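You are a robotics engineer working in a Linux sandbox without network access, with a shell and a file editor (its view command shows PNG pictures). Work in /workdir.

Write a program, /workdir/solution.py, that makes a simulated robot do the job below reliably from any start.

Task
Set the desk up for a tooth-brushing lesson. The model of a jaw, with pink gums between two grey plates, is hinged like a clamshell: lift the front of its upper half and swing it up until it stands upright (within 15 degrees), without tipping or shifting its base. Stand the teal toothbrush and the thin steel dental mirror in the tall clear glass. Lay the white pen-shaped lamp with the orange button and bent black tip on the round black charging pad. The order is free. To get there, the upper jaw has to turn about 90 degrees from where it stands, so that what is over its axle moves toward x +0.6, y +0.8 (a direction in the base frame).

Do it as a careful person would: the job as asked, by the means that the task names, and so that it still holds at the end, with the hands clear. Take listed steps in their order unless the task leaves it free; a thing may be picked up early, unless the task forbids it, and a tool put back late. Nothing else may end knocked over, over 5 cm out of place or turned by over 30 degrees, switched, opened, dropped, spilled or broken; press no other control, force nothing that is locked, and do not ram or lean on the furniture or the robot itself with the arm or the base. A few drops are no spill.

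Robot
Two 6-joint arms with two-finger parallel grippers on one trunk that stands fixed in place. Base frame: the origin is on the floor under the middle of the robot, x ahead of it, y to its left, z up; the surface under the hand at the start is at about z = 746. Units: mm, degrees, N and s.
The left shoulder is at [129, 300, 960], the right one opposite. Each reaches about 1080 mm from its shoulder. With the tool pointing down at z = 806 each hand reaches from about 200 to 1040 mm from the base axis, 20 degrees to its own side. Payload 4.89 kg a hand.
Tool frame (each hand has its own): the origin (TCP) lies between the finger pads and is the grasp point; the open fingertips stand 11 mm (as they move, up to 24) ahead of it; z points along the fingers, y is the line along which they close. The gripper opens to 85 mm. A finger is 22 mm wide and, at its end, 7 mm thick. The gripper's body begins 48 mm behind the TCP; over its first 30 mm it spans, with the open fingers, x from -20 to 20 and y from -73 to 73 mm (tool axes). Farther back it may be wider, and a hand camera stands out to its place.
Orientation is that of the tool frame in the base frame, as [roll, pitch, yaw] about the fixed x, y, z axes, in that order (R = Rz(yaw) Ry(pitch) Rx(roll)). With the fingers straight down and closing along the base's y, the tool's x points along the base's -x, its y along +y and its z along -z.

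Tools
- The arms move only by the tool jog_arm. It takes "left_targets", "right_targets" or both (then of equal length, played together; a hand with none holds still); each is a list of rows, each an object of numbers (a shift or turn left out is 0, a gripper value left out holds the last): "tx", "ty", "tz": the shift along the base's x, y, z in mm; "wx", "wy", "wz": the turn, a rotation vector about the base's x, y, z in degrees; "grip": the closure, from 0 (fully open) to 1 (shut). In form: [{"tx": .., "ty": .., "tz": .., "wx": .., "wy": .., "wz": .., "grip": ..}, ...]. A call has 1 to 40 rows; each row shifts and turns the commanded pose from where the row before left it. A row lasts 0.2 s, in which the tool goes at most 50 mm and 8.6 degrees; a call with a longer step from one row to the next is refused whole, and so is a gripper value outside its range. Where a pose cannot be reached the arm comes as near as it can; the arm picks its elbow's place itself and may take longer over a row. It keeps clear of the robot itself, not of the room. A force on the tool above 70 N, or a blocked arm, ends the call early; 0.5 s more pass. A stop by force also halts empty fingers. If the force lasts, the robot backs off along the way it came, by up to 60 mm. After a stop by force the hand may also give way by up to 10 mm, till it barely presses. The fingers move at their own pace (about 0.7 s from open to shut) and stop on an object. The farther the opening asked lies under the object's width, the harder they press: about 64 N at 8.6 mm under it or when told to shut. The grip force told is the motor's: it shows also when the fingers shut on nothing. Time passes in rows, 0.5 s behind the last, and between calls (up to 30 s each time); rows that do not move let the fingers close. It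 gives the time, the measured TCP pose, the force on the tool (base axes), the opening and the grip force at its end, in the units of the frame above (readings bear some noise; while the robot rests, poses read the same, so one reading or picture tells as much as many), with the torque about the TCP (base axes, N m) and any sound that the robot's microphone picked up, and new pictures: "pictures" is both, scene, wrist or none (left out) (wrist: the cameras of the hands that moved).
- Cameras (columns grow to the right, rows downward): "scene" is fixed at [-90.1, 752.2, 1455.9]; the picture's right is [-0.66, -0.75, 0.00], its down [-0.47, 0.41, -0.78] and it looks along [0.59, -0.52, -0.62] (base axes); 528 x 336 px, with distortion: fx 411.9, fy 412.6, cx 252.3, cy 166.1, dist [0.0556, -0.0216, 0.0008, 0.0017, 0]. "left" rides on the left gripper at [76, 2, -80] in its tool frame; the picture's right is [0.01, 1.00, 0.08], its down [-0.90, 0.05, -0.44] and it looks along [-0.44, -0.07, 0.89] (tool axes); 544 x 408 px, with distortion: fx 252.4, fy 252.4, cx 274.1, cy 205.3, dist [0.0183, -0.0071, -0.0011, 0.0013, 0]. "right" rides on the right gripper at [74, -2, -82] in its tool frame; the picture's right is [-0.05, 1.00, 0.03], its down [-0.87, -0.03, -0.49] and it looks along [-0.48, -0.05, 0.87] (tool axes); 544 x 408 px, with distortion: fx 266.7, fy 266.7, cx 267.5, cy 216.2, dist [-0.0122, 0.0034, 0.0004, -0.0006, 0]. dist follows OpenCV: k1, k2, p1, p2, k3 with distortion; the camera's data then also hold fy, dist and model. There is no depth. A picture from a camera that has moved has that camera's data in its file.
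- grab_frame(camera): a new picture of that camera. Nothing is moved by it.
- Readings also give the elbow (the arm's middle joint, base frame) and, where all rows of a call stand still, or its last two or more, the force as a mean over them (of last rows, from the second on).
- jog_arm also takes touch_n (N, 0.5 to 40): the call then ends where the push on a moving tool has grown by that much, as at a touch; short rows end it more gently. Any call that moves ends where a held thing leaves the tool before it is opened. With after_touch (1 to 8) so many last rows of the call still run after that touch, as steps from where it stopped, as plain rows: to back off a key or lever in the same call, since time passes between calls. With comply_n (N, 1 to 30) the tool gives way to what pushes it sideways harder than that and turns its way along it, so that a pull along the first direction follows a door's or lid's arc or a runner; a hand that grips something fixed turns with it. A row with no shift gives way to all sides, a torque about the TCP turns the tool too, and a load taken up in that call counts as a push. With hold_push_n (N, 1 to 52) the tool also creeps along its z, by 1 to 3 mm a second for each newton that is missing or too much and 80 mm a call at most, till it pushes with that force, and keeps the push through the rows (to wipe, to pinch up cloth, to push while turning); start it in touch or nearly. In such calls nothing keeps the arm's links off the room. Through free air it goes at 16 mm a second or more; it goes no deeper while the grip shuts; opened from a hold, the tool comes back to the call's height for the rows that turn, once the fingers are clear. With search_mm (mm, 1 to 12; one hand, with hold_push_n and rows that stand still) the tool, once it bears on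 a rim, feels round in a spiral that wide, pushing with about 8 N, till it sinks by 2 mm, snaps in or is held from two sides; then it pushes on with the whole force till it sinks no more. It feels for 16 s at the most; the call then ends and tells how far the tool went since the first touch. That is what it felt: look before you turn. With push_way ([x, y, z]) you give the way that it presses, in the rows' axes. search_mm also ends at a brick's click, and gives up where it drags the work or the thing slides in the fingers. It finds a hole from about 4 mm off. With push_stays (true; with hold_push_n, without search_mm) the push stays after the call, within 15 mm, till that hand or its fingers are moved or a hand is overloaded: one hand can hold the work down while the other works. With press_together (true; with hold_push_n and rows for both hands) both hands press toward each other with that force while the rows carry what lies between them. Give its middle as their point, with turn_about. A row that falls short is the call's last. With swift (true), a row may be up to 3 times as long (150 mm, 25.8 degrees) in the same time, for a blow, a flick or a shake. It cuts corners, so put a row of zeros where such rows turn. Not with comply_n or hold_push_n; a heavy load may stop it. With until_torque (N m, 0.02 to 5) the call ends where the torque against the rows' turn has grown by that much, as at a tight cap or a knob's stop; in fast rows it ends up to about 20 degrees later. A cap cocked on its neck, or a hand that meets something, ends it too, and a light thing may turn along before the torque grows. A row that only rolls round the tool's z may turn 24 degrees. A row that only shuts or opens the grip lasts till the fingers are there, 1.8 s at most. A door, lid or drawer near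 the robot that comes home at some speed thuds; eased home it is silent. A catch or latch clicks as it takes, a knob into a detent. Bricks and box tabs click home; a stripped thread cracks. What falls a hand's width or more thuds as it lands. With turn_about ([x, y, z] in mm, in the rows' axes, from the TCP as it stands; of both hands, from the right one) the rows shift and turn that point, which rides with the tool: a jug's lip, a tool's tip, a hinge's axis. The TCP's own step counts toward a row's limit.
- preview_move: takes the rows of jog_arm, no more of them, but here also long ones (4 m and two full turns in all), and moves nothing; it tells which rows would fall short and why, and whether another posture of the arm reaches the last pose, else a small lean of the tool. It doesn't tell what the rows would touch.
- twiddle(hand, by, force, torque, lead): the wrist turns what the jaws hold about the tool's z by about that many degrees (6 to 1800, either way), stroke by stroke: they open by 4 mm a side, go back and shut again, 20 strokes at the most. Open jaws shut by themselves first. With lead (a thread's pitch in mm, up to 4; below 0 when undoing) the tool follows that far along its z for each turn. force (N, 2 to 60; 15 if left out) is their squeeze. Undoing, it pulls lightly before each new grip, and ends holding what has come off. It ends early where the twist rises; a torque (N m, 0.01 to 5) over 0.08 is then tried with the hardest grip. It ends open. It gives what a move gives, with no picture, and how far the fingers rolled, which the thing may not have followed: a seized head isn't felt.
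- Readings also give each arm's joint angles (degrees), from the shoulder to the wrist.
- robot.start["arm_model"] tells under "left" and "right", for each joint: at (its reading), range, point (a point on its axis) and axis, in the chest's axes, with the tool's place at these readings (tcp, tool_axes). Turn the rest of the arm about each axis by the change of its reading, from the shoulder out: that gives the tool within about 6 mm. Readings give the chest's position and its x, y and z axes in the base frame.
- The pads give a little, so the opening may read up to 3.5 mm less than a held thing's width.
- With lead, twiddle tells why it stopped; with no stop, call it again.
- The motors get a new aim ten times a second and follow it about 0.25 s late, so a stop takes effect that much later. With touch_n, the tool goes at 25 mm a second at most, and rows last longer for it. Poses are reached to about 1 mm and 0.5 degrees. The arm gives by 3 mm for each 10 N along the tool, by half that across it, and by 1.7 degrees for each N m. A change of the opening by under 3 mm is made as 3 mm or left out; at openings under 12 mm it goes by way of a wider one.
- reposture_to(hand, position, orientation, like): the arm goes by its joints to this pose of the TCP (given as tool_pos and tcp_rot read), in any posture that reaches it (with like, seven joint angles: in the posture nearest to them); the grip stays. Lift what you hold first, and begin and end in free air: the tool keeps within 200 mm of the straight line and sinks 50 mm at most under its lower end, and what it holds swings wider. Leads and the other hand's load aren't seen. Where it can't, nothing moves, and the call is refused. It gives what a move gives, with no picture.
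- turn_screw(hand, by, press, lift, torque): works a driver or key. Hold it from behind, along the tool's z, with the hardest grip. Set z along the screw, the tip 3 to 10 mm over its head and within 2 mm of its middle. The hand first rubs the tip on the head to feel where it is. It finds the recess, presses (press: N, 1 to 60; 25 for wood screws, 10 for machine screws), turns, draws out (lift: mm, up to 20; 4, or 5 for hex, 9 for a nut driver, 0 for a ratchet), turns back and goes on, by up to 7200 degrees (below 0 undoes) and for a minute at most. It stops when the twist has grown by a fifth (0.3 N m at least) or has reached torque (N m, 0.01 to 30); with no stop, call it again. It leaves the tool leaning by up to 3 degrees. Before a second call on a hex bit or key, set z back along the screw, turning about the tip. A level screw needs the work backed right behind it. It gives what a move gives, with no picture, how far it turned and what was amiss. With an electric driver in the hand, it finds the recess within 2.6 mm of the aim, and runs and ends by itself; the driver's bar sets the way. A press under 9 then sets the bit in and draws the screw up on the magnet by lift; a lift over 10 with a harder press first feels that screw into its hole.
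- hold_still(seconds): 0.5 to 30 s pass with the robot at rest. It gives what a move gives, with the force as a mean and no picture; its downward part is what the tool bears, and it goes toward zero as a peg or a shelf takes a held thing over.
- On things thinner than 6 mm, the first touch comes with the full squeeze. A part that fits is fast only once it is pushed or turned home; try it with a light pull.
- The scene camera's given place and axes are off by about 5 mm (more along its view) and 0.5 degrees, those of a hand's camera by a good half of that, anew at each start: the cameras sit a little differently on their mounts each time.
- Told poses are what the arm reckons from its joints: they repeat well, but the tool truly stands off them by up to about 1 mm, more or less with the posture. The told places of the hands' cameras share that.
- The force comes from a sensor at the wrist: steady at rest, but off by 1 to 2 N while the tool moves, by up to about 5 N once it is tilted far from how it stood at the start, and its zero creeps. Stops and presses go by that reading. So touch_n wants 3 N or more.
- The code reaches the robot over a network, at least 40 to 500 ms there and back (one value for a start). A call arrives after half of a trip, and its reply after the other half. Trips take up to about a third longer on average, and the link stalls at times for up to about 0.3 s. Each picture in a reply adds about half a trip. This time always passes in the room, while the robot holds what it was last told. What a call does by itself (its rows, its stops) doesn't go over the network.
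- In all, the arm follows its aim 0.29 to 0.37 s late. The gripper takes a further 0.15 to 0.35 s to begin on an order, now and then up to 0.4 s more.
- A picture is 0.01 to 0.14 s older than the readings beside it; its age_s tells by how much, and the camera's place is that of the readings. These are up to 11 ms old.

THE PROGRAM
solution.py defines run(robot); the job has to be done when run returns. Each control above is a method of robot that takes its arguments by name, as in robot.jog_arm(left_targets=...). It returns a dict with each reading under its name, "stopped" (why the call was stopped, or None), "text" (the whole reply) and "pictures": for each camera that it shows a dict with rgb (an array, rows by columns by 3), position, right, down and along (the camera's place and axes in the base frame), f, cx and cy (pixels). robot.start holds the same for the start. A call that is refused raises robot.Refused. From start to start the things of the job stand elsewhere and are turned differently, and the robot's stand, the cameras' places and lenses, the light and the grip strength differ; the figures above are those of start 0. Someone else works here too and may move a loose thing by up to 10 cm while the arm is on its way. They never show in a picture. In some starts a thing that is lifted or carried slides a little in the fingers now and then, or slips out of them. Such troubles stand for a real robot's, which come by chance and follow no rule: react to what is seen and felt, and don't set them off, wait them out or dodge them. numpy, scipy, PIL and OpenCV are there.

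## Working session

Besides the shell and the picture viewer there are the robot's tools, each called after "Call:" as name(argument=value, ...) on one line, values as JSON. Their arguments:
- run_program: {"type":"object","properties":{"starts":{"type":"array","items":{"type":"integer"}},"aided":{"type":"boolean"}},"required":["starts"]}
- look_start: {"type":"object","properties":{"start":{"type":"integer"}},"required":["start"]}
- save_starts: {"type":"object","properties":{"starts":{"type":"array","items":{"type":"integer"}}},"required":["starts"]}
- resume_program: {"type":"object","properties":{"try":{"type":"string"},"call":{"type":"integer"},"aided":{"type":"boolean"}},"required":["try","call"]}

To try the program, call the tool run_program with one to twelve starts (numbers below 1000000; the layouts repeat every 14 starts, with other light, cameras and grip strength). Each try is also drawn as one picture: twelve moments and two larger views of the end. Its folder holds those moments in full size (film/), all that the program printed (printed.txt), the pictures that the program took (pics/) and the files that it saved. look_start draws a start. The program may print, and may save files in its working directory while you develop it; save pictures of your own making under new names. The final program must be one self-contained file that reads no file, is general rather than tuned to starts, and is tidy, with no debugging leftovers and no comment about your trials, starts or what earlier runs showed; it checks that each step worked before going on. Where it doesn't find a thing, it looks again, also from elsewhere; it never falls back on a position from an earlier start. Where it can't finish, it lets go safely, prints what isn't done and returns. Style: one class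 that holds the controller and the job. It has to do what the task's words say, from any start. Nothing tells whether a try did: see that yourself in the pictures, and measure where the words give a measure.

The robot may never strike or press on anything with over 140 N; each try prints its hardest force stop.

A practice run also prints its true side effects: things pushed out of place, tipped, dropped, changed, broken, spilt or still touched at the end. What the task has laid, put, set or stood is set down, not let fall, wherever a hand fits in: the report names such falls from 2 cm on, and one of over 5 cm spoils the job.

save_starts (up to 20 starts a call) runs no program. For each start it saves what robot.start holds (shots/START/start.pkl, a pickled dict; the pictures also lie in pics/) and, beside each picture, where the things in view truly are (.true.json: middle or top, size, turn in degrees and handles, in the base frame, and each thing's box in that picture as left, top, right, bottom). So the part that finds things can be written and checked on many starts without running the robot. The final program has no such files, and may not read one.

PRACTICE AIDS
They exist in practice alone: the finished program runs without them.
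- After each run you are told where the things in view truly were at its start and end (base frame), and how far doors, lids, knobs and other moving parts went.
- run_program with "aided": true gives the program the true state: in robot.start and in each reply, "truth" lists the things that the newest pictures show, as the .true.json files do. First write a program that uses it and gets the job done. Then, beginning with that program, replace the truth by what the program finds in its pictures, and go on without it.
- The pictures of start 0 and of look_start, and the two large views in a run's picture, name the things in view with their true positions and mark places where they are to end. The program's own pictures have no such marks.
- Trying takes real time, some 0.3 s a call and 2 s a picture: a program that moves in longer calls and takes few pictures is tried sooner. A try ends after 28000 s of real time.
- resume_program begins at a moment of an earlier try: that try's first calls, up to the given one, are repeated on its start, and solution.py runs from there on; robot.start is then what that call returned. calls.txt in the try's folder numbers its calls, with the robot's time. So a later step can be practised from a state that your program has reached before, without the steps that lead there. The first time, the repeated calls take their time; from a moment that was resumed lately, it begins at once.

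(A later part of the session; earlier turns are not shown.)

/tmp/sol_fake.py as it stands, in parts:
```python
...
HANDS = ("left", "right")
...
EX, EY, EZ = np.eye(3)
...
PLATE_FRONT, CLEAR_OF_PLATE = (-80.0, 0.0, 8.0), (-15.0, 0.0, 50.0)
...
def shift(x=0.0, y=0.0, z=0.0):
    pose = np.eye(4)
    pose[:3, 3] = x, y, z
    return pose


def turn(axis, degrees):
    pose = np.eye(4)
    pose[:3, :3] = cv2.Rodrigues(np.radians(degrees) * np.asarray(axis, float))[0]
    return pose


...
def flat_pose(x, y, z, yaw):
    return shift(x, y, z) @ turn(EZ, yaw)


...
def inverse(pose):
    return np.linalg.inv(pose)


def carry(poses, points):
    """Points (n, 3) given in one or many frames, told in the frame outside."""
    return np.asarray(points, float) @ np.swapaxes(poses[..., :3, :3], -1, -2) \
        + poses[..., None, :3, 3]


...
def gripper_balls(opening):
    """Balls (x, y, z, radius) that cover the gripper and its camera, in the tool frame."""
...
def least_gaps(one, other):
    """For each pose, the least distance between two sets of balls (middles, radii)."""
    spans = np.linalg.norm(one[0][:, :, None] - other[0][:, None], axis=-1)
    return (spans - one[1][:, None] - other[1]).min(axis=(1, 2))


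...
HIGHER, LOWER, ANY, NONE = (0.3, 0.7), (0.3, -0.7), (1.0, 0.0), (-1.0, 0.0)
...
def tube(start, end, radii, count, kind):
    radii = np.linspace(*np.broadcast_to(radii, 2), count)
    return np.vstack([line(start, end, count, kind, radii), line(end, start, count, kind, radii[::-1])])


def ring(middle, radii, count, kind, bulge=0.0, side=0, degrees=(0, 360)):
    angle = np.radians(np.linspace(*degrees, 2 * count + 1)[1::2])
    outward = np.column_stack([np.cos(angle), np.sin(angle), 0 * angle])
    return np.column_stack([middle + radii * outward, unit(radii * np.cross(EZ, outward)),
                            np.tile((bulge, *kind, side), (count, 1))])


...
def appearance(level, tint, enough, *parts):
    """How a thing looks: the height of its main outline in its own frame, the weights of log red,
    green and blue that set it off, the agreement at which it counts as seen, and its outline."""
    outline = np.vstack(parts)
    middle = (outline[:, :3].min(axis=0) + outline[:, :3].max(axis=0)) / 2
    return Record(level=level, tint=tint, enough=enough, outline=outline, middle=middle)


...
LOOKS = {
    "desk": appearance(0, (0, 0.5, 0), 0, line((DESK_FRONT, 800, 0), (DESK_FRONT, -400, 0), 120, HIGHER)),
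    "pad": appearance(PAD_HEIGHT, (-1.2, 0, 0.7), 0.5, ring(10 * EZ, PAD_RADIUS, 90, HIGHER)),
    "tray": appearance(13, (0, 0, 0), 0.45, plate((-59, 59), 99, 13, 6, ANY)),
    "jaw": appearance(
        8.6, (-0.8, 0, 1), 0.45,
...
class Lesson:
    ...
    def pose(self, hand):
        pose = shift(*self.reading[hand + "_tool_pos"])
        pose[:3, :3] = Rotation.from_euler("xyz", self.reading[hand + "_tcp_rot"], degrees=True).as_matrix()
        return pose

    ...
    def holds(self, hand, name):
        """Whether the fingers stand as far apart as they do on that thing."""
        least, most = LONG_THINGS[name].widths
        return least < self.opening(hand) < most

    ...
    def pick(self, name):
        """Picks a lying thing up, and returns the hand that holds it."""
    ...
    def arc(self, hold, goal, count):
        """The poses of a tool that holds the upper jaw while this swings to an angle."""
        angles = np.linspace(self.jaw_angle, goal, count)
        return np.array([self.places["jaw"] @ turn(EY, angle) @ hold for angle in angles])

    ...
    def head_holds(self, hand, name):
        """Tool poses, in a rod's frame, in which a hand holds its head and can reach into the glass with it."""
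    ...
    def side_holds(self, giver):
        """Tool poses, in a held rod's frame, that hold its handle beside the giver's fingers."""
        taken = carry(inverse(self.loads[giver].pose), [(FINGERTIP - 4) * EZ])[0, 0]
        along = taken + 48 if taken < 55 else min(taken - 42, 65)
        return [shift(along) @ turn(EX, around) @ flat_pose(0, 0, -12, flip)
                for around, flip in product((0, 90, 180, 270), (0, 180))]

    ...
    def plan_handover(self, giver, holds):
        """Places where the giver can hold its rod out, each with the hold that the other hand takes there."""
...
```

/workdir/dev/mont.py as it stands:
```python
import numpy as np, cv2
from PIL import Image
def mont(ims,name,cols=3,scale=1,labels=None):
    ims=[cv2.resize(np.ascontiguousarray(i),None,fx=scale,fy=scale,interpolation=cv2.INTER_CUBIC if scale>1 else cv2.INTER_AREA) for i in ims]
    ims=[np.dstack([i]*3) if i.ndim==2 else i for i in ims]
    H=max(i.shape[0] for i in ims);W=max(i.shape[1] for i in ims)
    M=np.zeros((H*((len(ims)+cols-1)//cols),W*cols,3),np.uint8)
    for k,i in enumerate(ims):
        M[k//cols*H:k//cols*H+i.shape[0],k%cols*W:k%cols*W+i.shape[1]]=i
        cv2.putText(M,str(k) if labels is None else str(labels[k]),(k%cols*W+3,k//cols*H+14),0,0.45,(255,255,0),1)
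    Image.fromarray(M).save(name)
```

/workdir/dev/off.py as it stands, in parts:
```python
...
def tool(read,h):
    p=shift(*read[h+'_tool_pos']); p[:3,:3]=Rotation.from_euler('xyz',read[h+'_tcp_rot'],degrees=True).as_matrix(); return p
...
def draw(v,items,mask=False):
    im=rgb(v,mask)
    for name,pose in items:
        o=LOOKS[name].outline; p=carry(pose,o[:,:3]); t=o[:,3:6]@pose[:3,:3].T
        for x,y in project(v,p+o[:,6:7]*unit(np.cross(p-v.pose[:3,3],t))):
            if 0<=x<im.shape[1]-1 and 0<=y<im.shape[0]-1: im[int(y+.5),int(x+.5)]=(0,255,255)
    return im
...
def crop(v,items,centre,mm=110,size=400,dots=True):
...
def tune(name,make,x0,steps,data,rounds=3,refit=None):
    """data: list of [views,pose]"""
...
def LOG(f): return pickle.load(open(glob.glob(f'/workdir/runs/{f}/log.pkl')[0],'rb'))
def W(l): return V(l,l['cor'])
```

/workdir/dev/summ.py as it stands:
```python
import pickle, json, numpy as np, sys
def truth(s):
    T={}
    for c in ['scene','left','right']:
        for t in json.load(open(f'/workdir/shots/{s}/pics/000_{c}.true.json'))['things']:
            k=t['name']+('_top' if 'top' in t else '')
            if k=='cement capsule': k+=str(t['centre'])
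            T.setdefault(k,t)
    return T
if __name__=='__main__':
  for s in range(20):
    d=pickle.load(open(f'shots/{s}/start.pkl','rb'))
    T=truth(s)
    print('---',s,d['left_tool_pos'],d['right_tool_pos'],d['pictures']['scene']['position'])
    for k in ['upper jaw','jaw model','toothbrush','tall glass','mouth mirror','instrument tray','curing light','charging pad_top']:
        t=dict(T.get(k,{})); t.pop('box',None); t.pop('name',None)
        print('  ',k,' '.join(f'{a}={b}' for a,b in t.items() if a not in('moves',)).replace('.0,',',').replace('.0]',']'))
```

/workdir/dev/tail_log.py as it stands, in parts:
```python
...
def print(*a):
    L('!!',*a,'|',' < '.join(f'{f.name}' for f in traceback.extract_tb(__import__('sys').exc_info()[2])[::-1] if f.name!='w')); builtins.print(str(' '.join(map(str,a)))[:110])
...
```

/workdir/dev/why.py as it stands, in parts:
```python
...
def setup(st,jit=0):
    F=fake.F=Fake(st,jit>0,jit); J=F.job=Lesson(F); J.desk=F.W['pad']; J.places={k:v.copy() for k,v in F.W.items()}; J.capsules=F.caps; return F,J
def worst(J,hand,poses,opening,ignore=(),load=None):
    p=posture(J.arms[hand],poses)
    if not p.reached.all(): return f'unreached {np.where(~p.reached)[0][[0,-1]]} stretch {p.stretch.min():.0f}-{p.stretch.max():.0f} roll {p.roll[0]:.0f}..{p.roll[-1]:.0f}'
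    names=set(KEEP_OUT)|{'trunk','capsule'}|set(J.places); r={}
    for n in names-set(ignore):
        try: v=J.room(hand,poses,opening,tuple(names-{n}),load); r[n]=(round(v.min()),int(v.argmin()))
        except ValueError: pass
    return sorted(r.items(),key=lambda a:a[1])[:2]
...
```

```bash
cd /workdir/dev; export OMP_NUM_THREADS=1; python - <<'EOF'
from off import *
L=LOG('010_start31'); ims=[]
for i in (15,16,17,18,19,20,21,51):
    l=L[i]; t=l['T']['curing light']; print(i,l['tag'],t['centre'],t.get('yaw'),t.get('tilt'),t['foot_top_z'],t['size'],l['T']['curing light button']['centre'])
    ims.append(crop(W(l),[],np.array(t['centre'],float),115,440))
mont(ims,'a.png',4)
EOF
grep -n -E 'jog' /workdir/runs/010_start31/calls.txt | sed -n 26,32p | cut -c1-150
```

```text
15 lay_lamp/pick/locate/inspect [425.0, 4.0, 756.0] -87.0 0 [745.0, 767.0] [202.0, 32.0, 22.0] [429.0, 5.0, 769.0]
16 lay_lamp/pick [425.0, 4.0, 756.0] -87.0 0 [745.0, 767.0] [202.0, 32.0, 22.0] [429.0, 5.0, 769.0]
17 lay_lamp/pick/locate/inspect [410.0, -18.0, 761.0] -83.0 90 [745.0, 777.0] [202.0, 32.0, 22.0] [423.0, -15.0, 757.0]
18 lay_lamp/pick/locate/inspect [410.0, -18.0, 761.0] -83.0 90 [745.0, 777.0] [202.0, 32.0, 22.0] [423.0, -15.0, 757.0]
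19 lay_lamp/pick [410.0, -18.0, 761.0] -83.0 90 [745.0, 777.0] [202.0, 32.0, 22.0] [423.0, -15.0, 757.0]
20 lay_lamp/lamp_on_pad/locate/inspect [515.0, -163.0, 772.0] 83.0 90 [756.0, 788.0] [202.0, 32.0, 22.0] [502.0, -162.0, 768.0]
21 lay_lamp/lamp_on_pad/locate/inspect [515.0, -163.0, 772.0] 83.0 90 [756.0, 788.0] [202.0, 32.0, 22.0] [502.0, -162.0, 768.0]
51 keep_lamp/lamp_on_pad/locate/inspect [515.0, -163.0, 772.0] 83.0 90 [756.0, 788.0] [202.0, 32.0, 22.0] [502.0, -162.0, 768.0]
61:61 120.8 s jog_arm
62:62 123.0 s jog_arm
64:64 126.4 s jog_arm
67:67 129.1 s jog_arm
70:70 135.1 s jog_arm
72:72 137.2 s jog_arm
73:73 138.6 s jog_arm
```

View /workdir/dev/a.png

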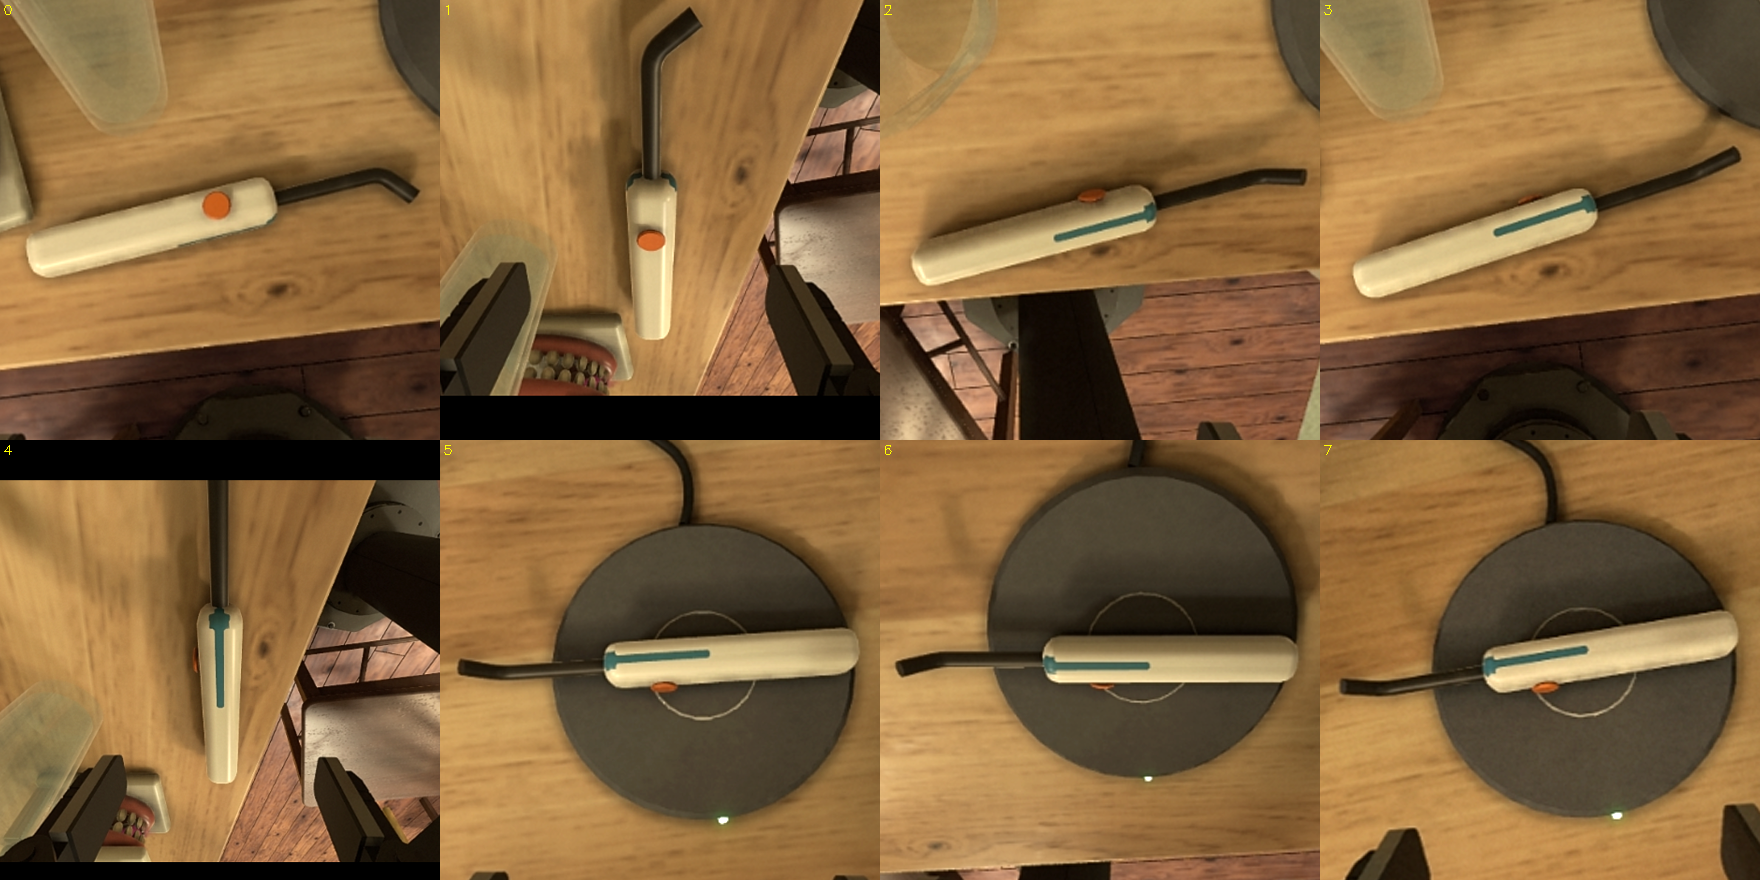

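```bash
cd /workdir; f(){ sed -e 's/stopped in row \([0-9]*\) ([a-z]* hand): the force on the tool changed.*/touch r\1/' -e 's/; the commanded pose is now the measured one//' -e 's/ gf=[0-9.]*//' -e 's/ | .*//' | grep -v ' ended ' | cut -c1-200; }; awk '/open_jaw ended/{p=1} p' runs/010_start32/dev.txt | f | sed -n 1,64p
```

```text
[82] t=170.9 p20 inspect mirror True [('mirror', 0.6)] [-1.3  1.5  0.7  1.3]
[85] t=181.0 p21 confirm mirror [('mirror', 0.69)] [-1.7  0.  -0.6  0.7]
   [86] t=183.2 right ask=14 w=14.5 pos=[1054.6, -283.7, 832.7] F=[1.1, 0.1, 0.6]  
   [89] t=189.9 right ask=nan w=14.5 pos=[1055.8, -284.0, 786.9] F=[0.8, 0.7, 0.4] touch r11
   [90] t=191.6 right ask=0 w=6.9 pos=[1055.8, -284.0, 786.8] F=[0.6, 0.4, -0.3]  
[98] t=213.3 p23 measure_load mirror right [0.57, 0.48] axis [50.7  0.1 26.7] centre [28.2  1.1 48.3] err [-4.   0.8  0.5]
   [99] t=215.9 left ask=38 w=37.5 pos=[713.5, -199.4, 952.9] F=[-0.5, -0.7, -0.6]  
   [104] t=223.4 left ask=0 w=6.9 pos=[783.6, -262.1, 890.6] F=[-1.3, -1.3, -0.2] stopped in row 1 (right hand): the held thing left the tool 
   [105] t=225.2 right ask=38 w=38.0 pos=[834.6, -289.2, 918.5] F=[-1.6, -0.6, -1.0]  
[115] t=243.5 p25 measure_load mirror left [0.62, 0.56] axis [-57.3  -0.    0.9] centre [ 6.1  0.7 11.9] err [ 0.4  1.5 -1.3]
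   [116] t=246.5 right ask=38 w=38.0 pos=[652.0, -357.2, 954.9] F=[2.1, -1.0, 1.0]  
   [121] t=257.8 right ask=0 w=2.8 pos=[739.7, -372.2, 947.0] F=[-4.0, 0.0, 0.0]  
   [122] t=259.6 left ask=38 w=38.0 pos=[740.3, -313.5, 898.5] F=[-1.7, -1.3, -0.2]  
[131] t=277.8 p27 measure_load mirror right [0.43, 0.42] axis [ 20.1  -1.1 -53.6] centre [-31.5   0.1  98.7] err [-9.5  2.2 20.6]
[131] t=277.8 p27 confirm glass [('glass', 0.57)] [1.4 1.6 0.6 0. ]
!! Setback: the mirror did not come to stand on the bottom of the glass
[153] t=326.1 p31 inspect glass True [('glass', 0.68)] [-0.1  1.   0.4  0. ]
[159] t=340.3 p33 measure_load mirror right [0.44, 0.44] axis [ 22.8   0.7 -52.6] centre [-47.2  -1.4 126. ] err [-27.5   0.9  45.5]
[159] t=340.3 p33 confirm glass [('glass', 0.55)] [0.5 0.8 1.6 0. ]
!! Setback: the mirror did not come to stand on the bottom of the glass
[182] t=390.1 p37 inspect glass True [('glass', 0.69)] [-0.3  1.4  0.9  0. ]
[188] t=399.3 p39 measure_load mirror right [0.31, 0.33] axis [ 22.1   1.4 -52.9] centre [-31.   -2.9 104.2] err [-6.  -0.7 19.3]
[188] t=399.3 p39 confirm glass [('glass', 0.61)] [-0.3  1.4  0.9  0. ]
   [196] t=421.0 right ask=nan w=2.8 pos=[890.5, -642.7, 928.3] F=[1.1, 0.1, 1.4] touch r31
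   MOVED tall glass [902.0, -678.0, 824.0] -42.0 -> [900.0, -675.0, 824.0] -41.0 tilt 0 calls 188..197
DEPTH mirror -18.0 [0.49, 0.73]
   [199] t=423.0 right ask=12 w=12.0 pos=[890.6, -642.7, 928.2] F=[1.1, 0.3, 0.8]  
[209] t=436.8 p43 inspect glass True [('glass', 0.61)] [0.1 0.9 0.6 0. ]
[212] t=439.8 p44 stands_in_glass mirror True [('glass', 0.61), ('standing mirror', 0.44)]
[218] t=447.6 p46 inspect toothbrush True [('toothbrush', 0.85)] [-0.5  1.   0.1  0.3]
[221] t=452.0 p47 confirm toothbrush [('toothbrush', 0.84)] [ 1.2  0.9 -0.3  0.1]
   [222] t=454.2 right ask=28 w=28.1 pos=[922.6, -334.3, 823.5] F=[-0.5, -0.2, -0.4]  
   [225] t=460.6 right ask=nan w=28.1 pos=[924.5, -335.0, 778.0] F=[0.7, 0.0, 0.9] touch r9
   [226] t=462.5 right ask=0 w=12.0 pos=[924.4, -334.9, 778.5] F=[-1.9, 0.0, 3.5]  
[233] t=482.4 p49 measure_load toothbrush right [0.65, 0.63] axis [-57.3   0.1   0.2] centre [-12.4   0.7  22.5] err [-1.1  0.6  2.5]
   [234] t=484.9 left ask=38 w=38.0 pos=[554.4, -272.8, 1165.6] F=[-1.3, -0.5, -1.0]  
   [240] t=496.1 left ask=0 w=12.0 pos=[639.7, -294.0, 1142.1] F=[-4.5, -2.1, -1.0]  
   [241] t=497.7 right ask=38 w=38.4 pos=[656.5, -331.0, 1108.6] F=[-2.6, -0.2, -0.7]  
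[249] t=517.6 p51 measure_load toothbrush left [0.52, 0.5] axis [57.2 -0.   4. ] centre [50.7  0.  16.8] err [ 0.6 -0.9 -3.2]
   [250] t=520.4 right ask=38 w=38.0 pos=[650.4, -446.9, 960.1] F=[1.7, 0.1, 0.2]  
   [255] t=531.1 right ask=0 w=12.0 pos=[754.0, -466.2, 943.6] F=[0.3, -1.9, -0.1]  
   [256] t=532.6 left ask=38 w=38.0 pos=[708.0, -365.5, 856.7] F=[-1.8, -1.3, -0.4]  
[260] t=541.5 p51 measure_load toothbrush right [] axis [ 19.6   0.  -53.8] centre [-24.6   0.   85.7] err [338.  -18.7 -20.8]
!! Setback: there is no room or reach for the hand
[268] t=553.4 p53 inspect glass True [('glass', 0.66)] [-0.4  0.1 -0.   0. ]
[270] t=555.9 p53 measure_load toothbrush right [] axis [ 19.6   0.  -53.8] centre [-24.6   0.   85.7] err [-22.8 -33.8  83. ]
!! Setback: there is no room or reach for the hand
[276] t=564.9 p55 inspect glass True [('glass', 0.66)] [0.6 0.1 0.6 0. ]
[278] t=567.6 p55 measure_load toothbrush right [] axis [ 19.6   0.  -53.8] centre [-24.6   0.   85.7] err [-22.9 -35.9  83.4]
!! Setback: there is no room or reach for the hand
   [283] t=575.8 right ask=nan w=0.0 pos=[715.1, -660.9, 1160.5] F=[1.1, 0.4, -0.5] stopped in row 11 (right hand): the held thing left the tool ['heard: thud']
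[283] t=575.8 p56 inspect glass False [] [0.6 0.1 0.6 0. ]
!! Setback: stopped in row 11 (right hand): the held thing left the tool
   [284] t=577.3 right ask=12 w=12.0 pos=[714.8, -661.2, 1160.6] F=[0.3, 0.2, 0.3]  
[292] t=586.5 p58 inspect toothbrush True [('toothbrush', 0.62)] [ 0.4  1.7  5.4 -0.5]
[295] t=596.7 p59 confirm toothbrush [('toothbrush', 0.67)] [-0.1  3.5  3.1  0.4]
   [296] t=598.9 right ask=28 w=28.3 pos=[747.7, -686.1, 822.9] F=[-0.8, -0.3, -0.2]  
   [299] t=605.3 right ask=nan w=28.3 pos=[749.9, -686.3, 777.7] F=[0.5, -0.2, 1.1] touch r10
   [300] t=607.0 right ask=0 w=10.8 pos=[749.9, -686.4, 778.4] F=[-0.8, -0.2, 3.7]  
[307] t=618.3 p61 measure_load toothbrush right [0.52, 0.45] axis [-57.2  -0.1  -3.3] centre [-41.3  -0.5  13. ] err [-0.3  1.2 -0.1]
   [308] t=620.6 left ask=38 w=38.0 pos=[607.7, -351.9, 1010.5] F=[-2.6, -1.8, -0.4]  
   [313] t=630.0 left ask=0 w=12.0 pos=[571.9, -445.7, 955.8] F=[-2.9, 0.2, -0.4]  
   [314] t=631.8 right ask=38 w=38.0 pos=[620.7, -463.5, 956.1] F=[0.6, -0.3, -0.4]  
   preview: right hand would fall short: row 40 (row 40: joint 4 at its end (1 is at the shoulder); short by 7.0 mm and 9.
```

```bash
cd /workdir/dev; export OMP_NUM_THREADS=1; python - <<'EOF'
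from off import *
L=LOG('010_start32'); ims=[]
for i,k in ((26,28),(27,28),(28,28),(32,34),(38,40),(40,40)):
    l=L[i]; n,rel=L[k]['loads']['right']; T=tool(l['read'],'right')
    ims.append(draw(W(l),[('held mirror',T@rel)],True))
mont(ims,'a.png',3)
EOF
cd ..; f(){ sed -e 's/stopped in row \([0-9]*\) ([a-z]* hand): the force on the tool changed.*/touch r\1/' -e 's/; the commanded pose is now the measured one//' -e 's/ gf=[0-9.]*//' -e 's/ | .*//' | grep -v ' ended ' | cut -c1-200; }; declare -f f > dev/f.sh; awk '/inspect mirror/{p=1} /stands_in_glass/{p=0} p' runs/010_start34/dev.txt | f; echo; awk '/inspect mirror/{p=1} /measure_load/{p=0} p' runs/010_start31/dev.txt | f; echo; tail -12 runs/010_start40/dev.txt | f; grep -h preview: runs/010*/dev.txt | cut -c1-90
```

```text
[101] t=205.9 p25 inspect mirror True [('mirror', 0.6)] [-0.1 -1.1 -0.1  0.4]
[104] t=210.3 p26 confirm mirror [('mirror', 0.62)] [-1.2 -1.1  0.9 -0.5]
   [105] t=212.8 left ask=20 w=20.4 pos=[431.6, 583.6, 831.5] F=[0.4, 0.2, -0.1]  
   [108] t=218.8 left ask=nan w=20.4 pos=[432.6, 582.4, 787.0] F=[0.6, -0.1, 1.0] touch r8
   [109] t=220.5 left ask=0 w=6.7 pos=[432.5, 582.3, 787.1] F=[0.1, -0.1, 0.4]  
   MOVED instrument tray [397.0, 604.0, 766.0] -173.0 -> [394.0, 604.0, 766.0] -174.0 tilt 0 calls 104..116
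[117] t=244.6 p28 measure_load mirror left [0.56, 0.51] axis [57.3 -0.  -0.2] centre [16.4  0.1 21.9] err [-3.6  0.7  0.8]
   [118] t=247.3 right ask=38 w=37.9 pos=[520.4, 294.1, 966.2] F=[1.2, -1.3, 0.0]  
   [123] t=262.1 right ask=0 w=2.9 pos=[451.4, 338.6, 956.8] F=[0.4, 0.1, -0.2]  
   [124] t=263.9 left ask=38 w=37.9 pos=[451.6, 408.4, 882.3] F=[1.7, 2.3, 0.1]  
[133] t=289.4 p30 measure_load mirror right [0.4, 0.41] axis [  0.4  -1.6 -57.3] centre [-0.5  0.1 80.2] err [-0.3  2.   0.5]
[133] t=289.4 p30 confirm glass [('glass', 0.78)] [-0.4  0.2  0.2  0. ]
   [142] t=310.8 right ask=nan w=3.1 pos=[551.7, 96.5, 923.2] F=[-0.2, 0.0, 0.9] touch r12
   MOVED tall glass [561.0, 73.0, 829.0] -131.0 -> [560.0, 76.0, 829.0] -130.0 tilt 0 calls 133..143
DEPTH mirror 1.0 [0.57, 0.69]
   [145] t=312.5 right ask=12 w=12.0 pos=[551.8, 96.6, 923.6] F=[-0.2, -0.1, 1.9]  
   MOVED tall glass [560.0, 76.0, 829.0] -130.0 -> [555.0, 80.0, 829.0] -130.0 tilt 0 calls 144..150
[153] t=324.9 p34 inspect glass True [('glass', 0.72)] [ 0.9  0.5 -1.   0. ]

[122] t=233.6 p28 inspect mirror True [('mirror', 0.55)] [ 1.4  0.6 -0.5 -0.4]
[125] t=238.7 p29 confirm mirror [('mirror', 0.55)] [-0.1 -0.4  2.1  0.3]
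   [126] t=241.1 left ask=20 w=20.5 pos=[511.7, 530.5, 816.5] F=[-0.2, -0.1, 0.2]  
   [129] t=247.1 left ask=nan w=20.5 pos=[511.2, 531.7, 773.2] F=[-0.1, -0.2, 0.8] touch r7
   [130] t=248.9 left ask=0 w=6.9 pos=[511.2, 531.7, 773.2] F=[0.0, -0.2, 0.3]  
   MOVED instrument tray [498.0, 530.0, 752.0] 170.0 -> [490.0, 531.0, 752.0] 171.0 tilt 0 calls 125..136

[183] t=353.4 p39 inspect jaw True [('jaw', 0.77)] [ 0.3  1.4 -0.8  0.9]
[183] t=353.4 p39 measure_jaw 0.0 -0.0 [('jaw', 0.77)]
[189] t=370.9 p40 confirm jaw [('jaw', 0.64)] [-0.7  1.4  2.6  0.2]
   [190] t=373.3 left ask=73 w=73.3 pos=[367.1, 163.9, 866.2] F=[2.2, -2.4, 0.0]  
   [193] t=380.0 left ask=0 w=58.5 pos=[380.5, 170.0, 815.7] F=[1.4, -2.7, 1.0]  
   [195] t=389.9 left ask=73 w=73.7 pos=[472.5, 208.8, 887.9] F=[-0.2, 1.1, -0.6]  
   MOVED jaw model [421.0, 185.0, 782.0] -68.0 -> [425.0, 188.0, 782.0] -67.0 tilt 0 calls 189..200
[203] t=400.6 p42 inspect jaw True [('lower jaw', 0.89)] [ 1.4  1.1 -0.8  0. ]
[203] t=400.6 p42 measure_jaw 89.0 88.7 [('lower jaw', 0.89)]
[210] t=414.5 p44 inspect lamp True [('lamp', 0.81)] [-0.1  1.  -0.7 -0.7]
END t 420.7 cpu 66 pics 45
   preview: right hand would fall short: row 40 (row 40: joint 4 at its end (1 is at the s
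   preview: right hand would fall short: row 40 (row 40: joint 4 at its end (1 is at the s
   preview: right hand would fall short: row 40 (row 40: joint 4 at its end (1 is at the s
   preview: right hand would fall short: row 40 (row 40: joint 4 at its end (1 is at the s
   preview: right hand would fall short: row 40 (row 40: joint 4 at its end (1 is at the s
   preview: right hand would fall short: row 40 (row 40: joint 4 at its end (1 is at the s
   preview: right hand would fall short: row 19 (row 19: the arm would meet the robot's bo
   preview: right hand would fall short: row 19 (row 19: the arm would meet the robot's bo
   preview: right hand would fall short: row 19 (row 19: the arm would meet the robot's bo
   preview: right hand would fall short: row 19 (row 19: the arm would meet the robot's bo
   preview: right hand would fall short: row 19 (row 19: the arm would meet the robot's bo
   preview: right hand would fall short: row 21 (row 21: the arm would meet the robot's bo
   preview: left hand would fall short: row 23 (row 23: joint 4 at its end (1 is at the sh
   preview: left hand would fall short: row 21 (row 21: joint 4 at its end (1 is at the sh
   preview: left hand would fall short: row 25 (row 25: joint 4 at its end (1 is at the sh
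   preview: left hand would fall short: row 22 (row 22: joint 4 at its end (1 is at the sh
   preview: left hand would fall short: row 23 (row 23: joint 4 at its end (1 is at the sh
   preview: left hand would fall short: row 23 (row 23: joint 4 at its end (1 is at the sh
```

View /workdir/dev/a.png

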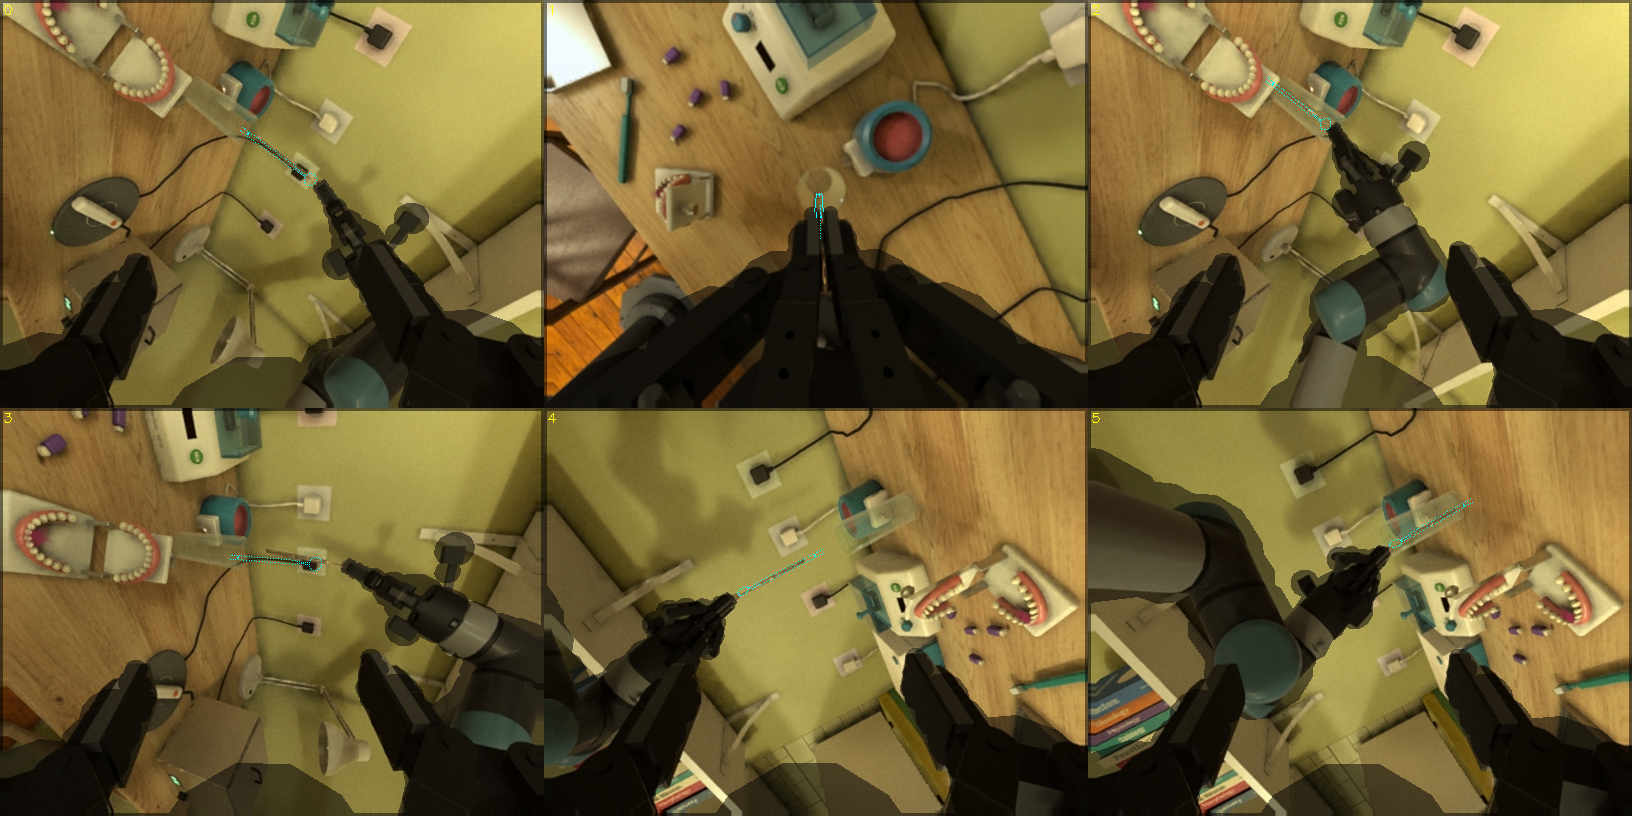

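```bash
cd /workdir/dev; export OMP_NUM_THREADS=1; cat why.py; grep -A1 -E '^(Not)' /tmp/jit.txt | grep -v '^--' | cut -c1-150; grep -c '^==' /tmp/jit.txt; python - <<'EOF'
from off import *
data=[]
for f in ('010_start28','010_start29','010_start30','010_start35'):
    L=LOG(f); ls=[l for l in L if l['tag'].startswith('lay_lamp/pick')][:3]; vs=[W(l) for l in ls]
    data.append([vs,ls[2]['places']['lamp']])
LOOKS['t']=appearance(0,(-0.2,0,0.7),0,ring((35, 0, 12.4), 6.7, 12, LOWER))
tune('t',lambda x0,x1,y1,z,r:tube((x0,-4,z),(x1,-14,z),r,8,LOWER),(121,132,0,0,3.8),[1,1,0,1,.3],data,2)
EOF
```

```text
import fake
from fake import *
def setup(st,jit=0):
    F=fake.F=Fake(st,jit>0,jit); J=F.job=Lesson(F); J.desk=F.W['pad']; J.places={k:v.copy() for k,v in F.W.items()}; J.capsules=F.caps; return F,J
def worst(J,hand,poses,opening,ignore=(),load=None):
    p=posture(J.arms[hand],poses)
    if not p.reached.all(): return f'unreached {np.where(~p.reached)[0][[0,-1]]} stretch {p.stretch.min():.0f}-{p.stretch.max():.0f} roll {p.roll[0]:.0f}..{p.roll[-1]:.0f}'
    names=set(KEEP_OUT)|{'trunk','capsule'}|set(J.places); r={}
    for n in names-set(ignore):
        try: v=J.room(hand,poses,opening,tuple(names-{n}),load); r[n]=(round(v.min()),int(v.argmin()))
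        except ValueError: pass
    return sorted(r.items(),key=lambda a:a[1])[:2]
def restore(run,k):
    l=pickle.load(open(f'/workdir/runs/{run}/log.pkl','rb'))[k]; F,J=setup(int(run.split('start')[1])%14)
    J.reading=l['read']; J.desk=l['desk']; J.places=l['places']; J.jaw_angle=l['T'].get('upper jaw',{}).get('now',88)
    for h in HANDS: F.P[h]=J.pose(h); F.w[h]=J.opening(h)
    for h,(n,p) in l['loads'].items(): J.loads[h]=Record(name=n,pose=p,by_head=abs(p[2,0])>.8)
    return F,J,l
Not done: standing the mirror in the glass
== 4/2 sim 453 cpu 74 pics 50 jaw 90 jaw+85 R:lamp@5/0 R:jaw/48 R:mirr@49/38 R:toot@80/0 L:toot@38/100 R:toot@179/25
Not done: opening the jaw
== 8/3 sim 418 cpu 18 pics 54 jaw 0 jaw+40 R:lamp@5/0 L:mirr@58/0 R:mirr@158/45 L:toot@80/0 R:toot@180/45
Not done: standing the mirror in the glass
Setback: there is no room or reach for the hand
74
[123.  132.    0.    0.    4.4] 0.657
[123.  132.    0.    0.    3.9] 0.704
```

```bash
cd /workdir/dev; export OMP_NUM_THREADS=1; pkill -f 'for j in'; pkill -f fake.py; python - <<'EOF'
from why import *
import collections
F,J=setup(8,3)
print({k:carry(inverse(F.W['jaw']),[v[:3,3]])[0] for k,v in F.W.items() if k in('glass','toothbrush')}, carry(inverse(F.W['jaw'])@F.W['toothbrush'],[180*EX]))
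for goal in (90,45):
  for slant in (0,20,40,60):
    hold = shift(*PLATE_FRONT) @ turn(EY, 180 - slant) @ flat_pose(0, 0, -8, 0)
    print(goal,slant,[worst(J,h,J.arc(hold@turn(EZ,f),goal,10),73,('jaw',)) for h in HANDS[:1] for f in (0,180)])
for jit in (2,4):
    F,J=setup(4,jit); J.jaw_angle=F.angle=90; h=J.pick('mirror'); holds=J.side_holds(h)
    print(inverse(J.loads[h].pose)[:3,2:], holds[0][:3,3], len(J.head_holds('left','mirror')), len(J.plan_handover(h,holds)))
    tb=gripper_balls(38); 
    for al in (10,20,30,70,80,90,100):
        hs=[shift(al) @ turn(EX, around) @ flat_pose(0, 0, -12, flip) for around, flip in product((0, 90, 180, 270), (0, 180))]
        print(al,least_gaps((carry(J.loads[h].pose@np.array(hs),tb[:,:3]),tb[:,3]),(tb[None,:,:3],tb[:,3])))
EOF
```

```text
{'toothbrush': array([ 70. , 138.2, -40.5]), 'glass': array([-106.6,  -94. ,  -46. ])} [[-77.9 240.8 -40.5]]
90 0 [[('mixer', (-52, 9)), ('glass', (-3, 0))], 'unreached [7 9] stretch 339-674 roll 139..180']
90 20 [[('glass', (-12, 0)), ('mixer', (-8, 9))], 'unreached [9 9] stretch 294-631 roll 132..172']
90 40 [[('glass', (-11, 1)), ('mixer', (16, 9))], [('mixer', (-21, 9)), ('glass', (-11, 1))]]
90 60 [[('glass', (-10, 2)), ('desk', (6, 0))], [('glass', (-10, 2)), ('mixer', (20, 9))]]
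45 0 [[('glass', (-3, 0)), ('desk', (46, 0))], [('glass', (-3, 0)), ('mixer', (31, 9))]]
45 20 [[('glass', (-12, 0)), ('desk', (43, 0))], [('glass', (-12, 0)), ('desk', (43, 0))]]
45 40 [[('glass', (-12, 3)), ('desk', (41, 0))], [('glass', (-12, 3)), ('desk', (41, 0))]]
45 60 [[('glass', (-10, 4)), ('desk', (6, 0))], [('glass', (-10, 4)), ('trunk', (24, 0))]]
[[ 0.6 49.2]
 [ 0.   0. ]
 [-0.8 22.4]] [ 19.5   0.  -12. ] 0 0
10 [ 17.5  17.5 -17.6 -17.6 -64.4 -64.4 -17.6 -17.6]
20 [  9.6   9.6 -21.1 -21.1 -55.1 -55.1 -21.1 -21.1]
30 [  2.6   2.6 -26.  -26.  -53.9 -53.9 -26.  -26. ]
70 [ -6.6  -6.6  -4.   -4.  -52.4 -52.4  -4.   -4. ]
80 [ -0.6  -0.6   2.6   2.6 -43.2 -54.2   2.6   2.6]
90 [  7.9   7.9  10.4  10.4 -33.5 -50.   10.4  10.4]
100 [ 17.5  17.5  19.   19.  -23.7 -42.2  19.   19. ]
[[ 0.5 51.2]
 [-0.   0. ]
 [-0.9 22.3]] [ 19.2   0.  -12. ] 0 0
10 [ 19.9  19.9 -11.  -11.  -79.2 -79.2 -11.  -11. ]
20 [ 11.1  11.1 -16.6 -16.6 -69.5 -69.5 -16.6 -16.6]
30 [  3.7   3.7 -22.1 -22.1 -59.6 -59.6 -22.1 -22.1]
70 [ -6.4  -6.4  -6.   -6.  -56.6 -56.6  -6.   -6. ]
80 [ -2.6  -2.6   3.1   3.1 -61.5 -61.5   3.1   3.1]
90 [  6.8   6.8  11.2  11.2 -53.7 -61.3  11.2  11.2]
100 [ 16.7  16.7  19.8  19.8 -44.  -57.1  19.8  19.8]
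```

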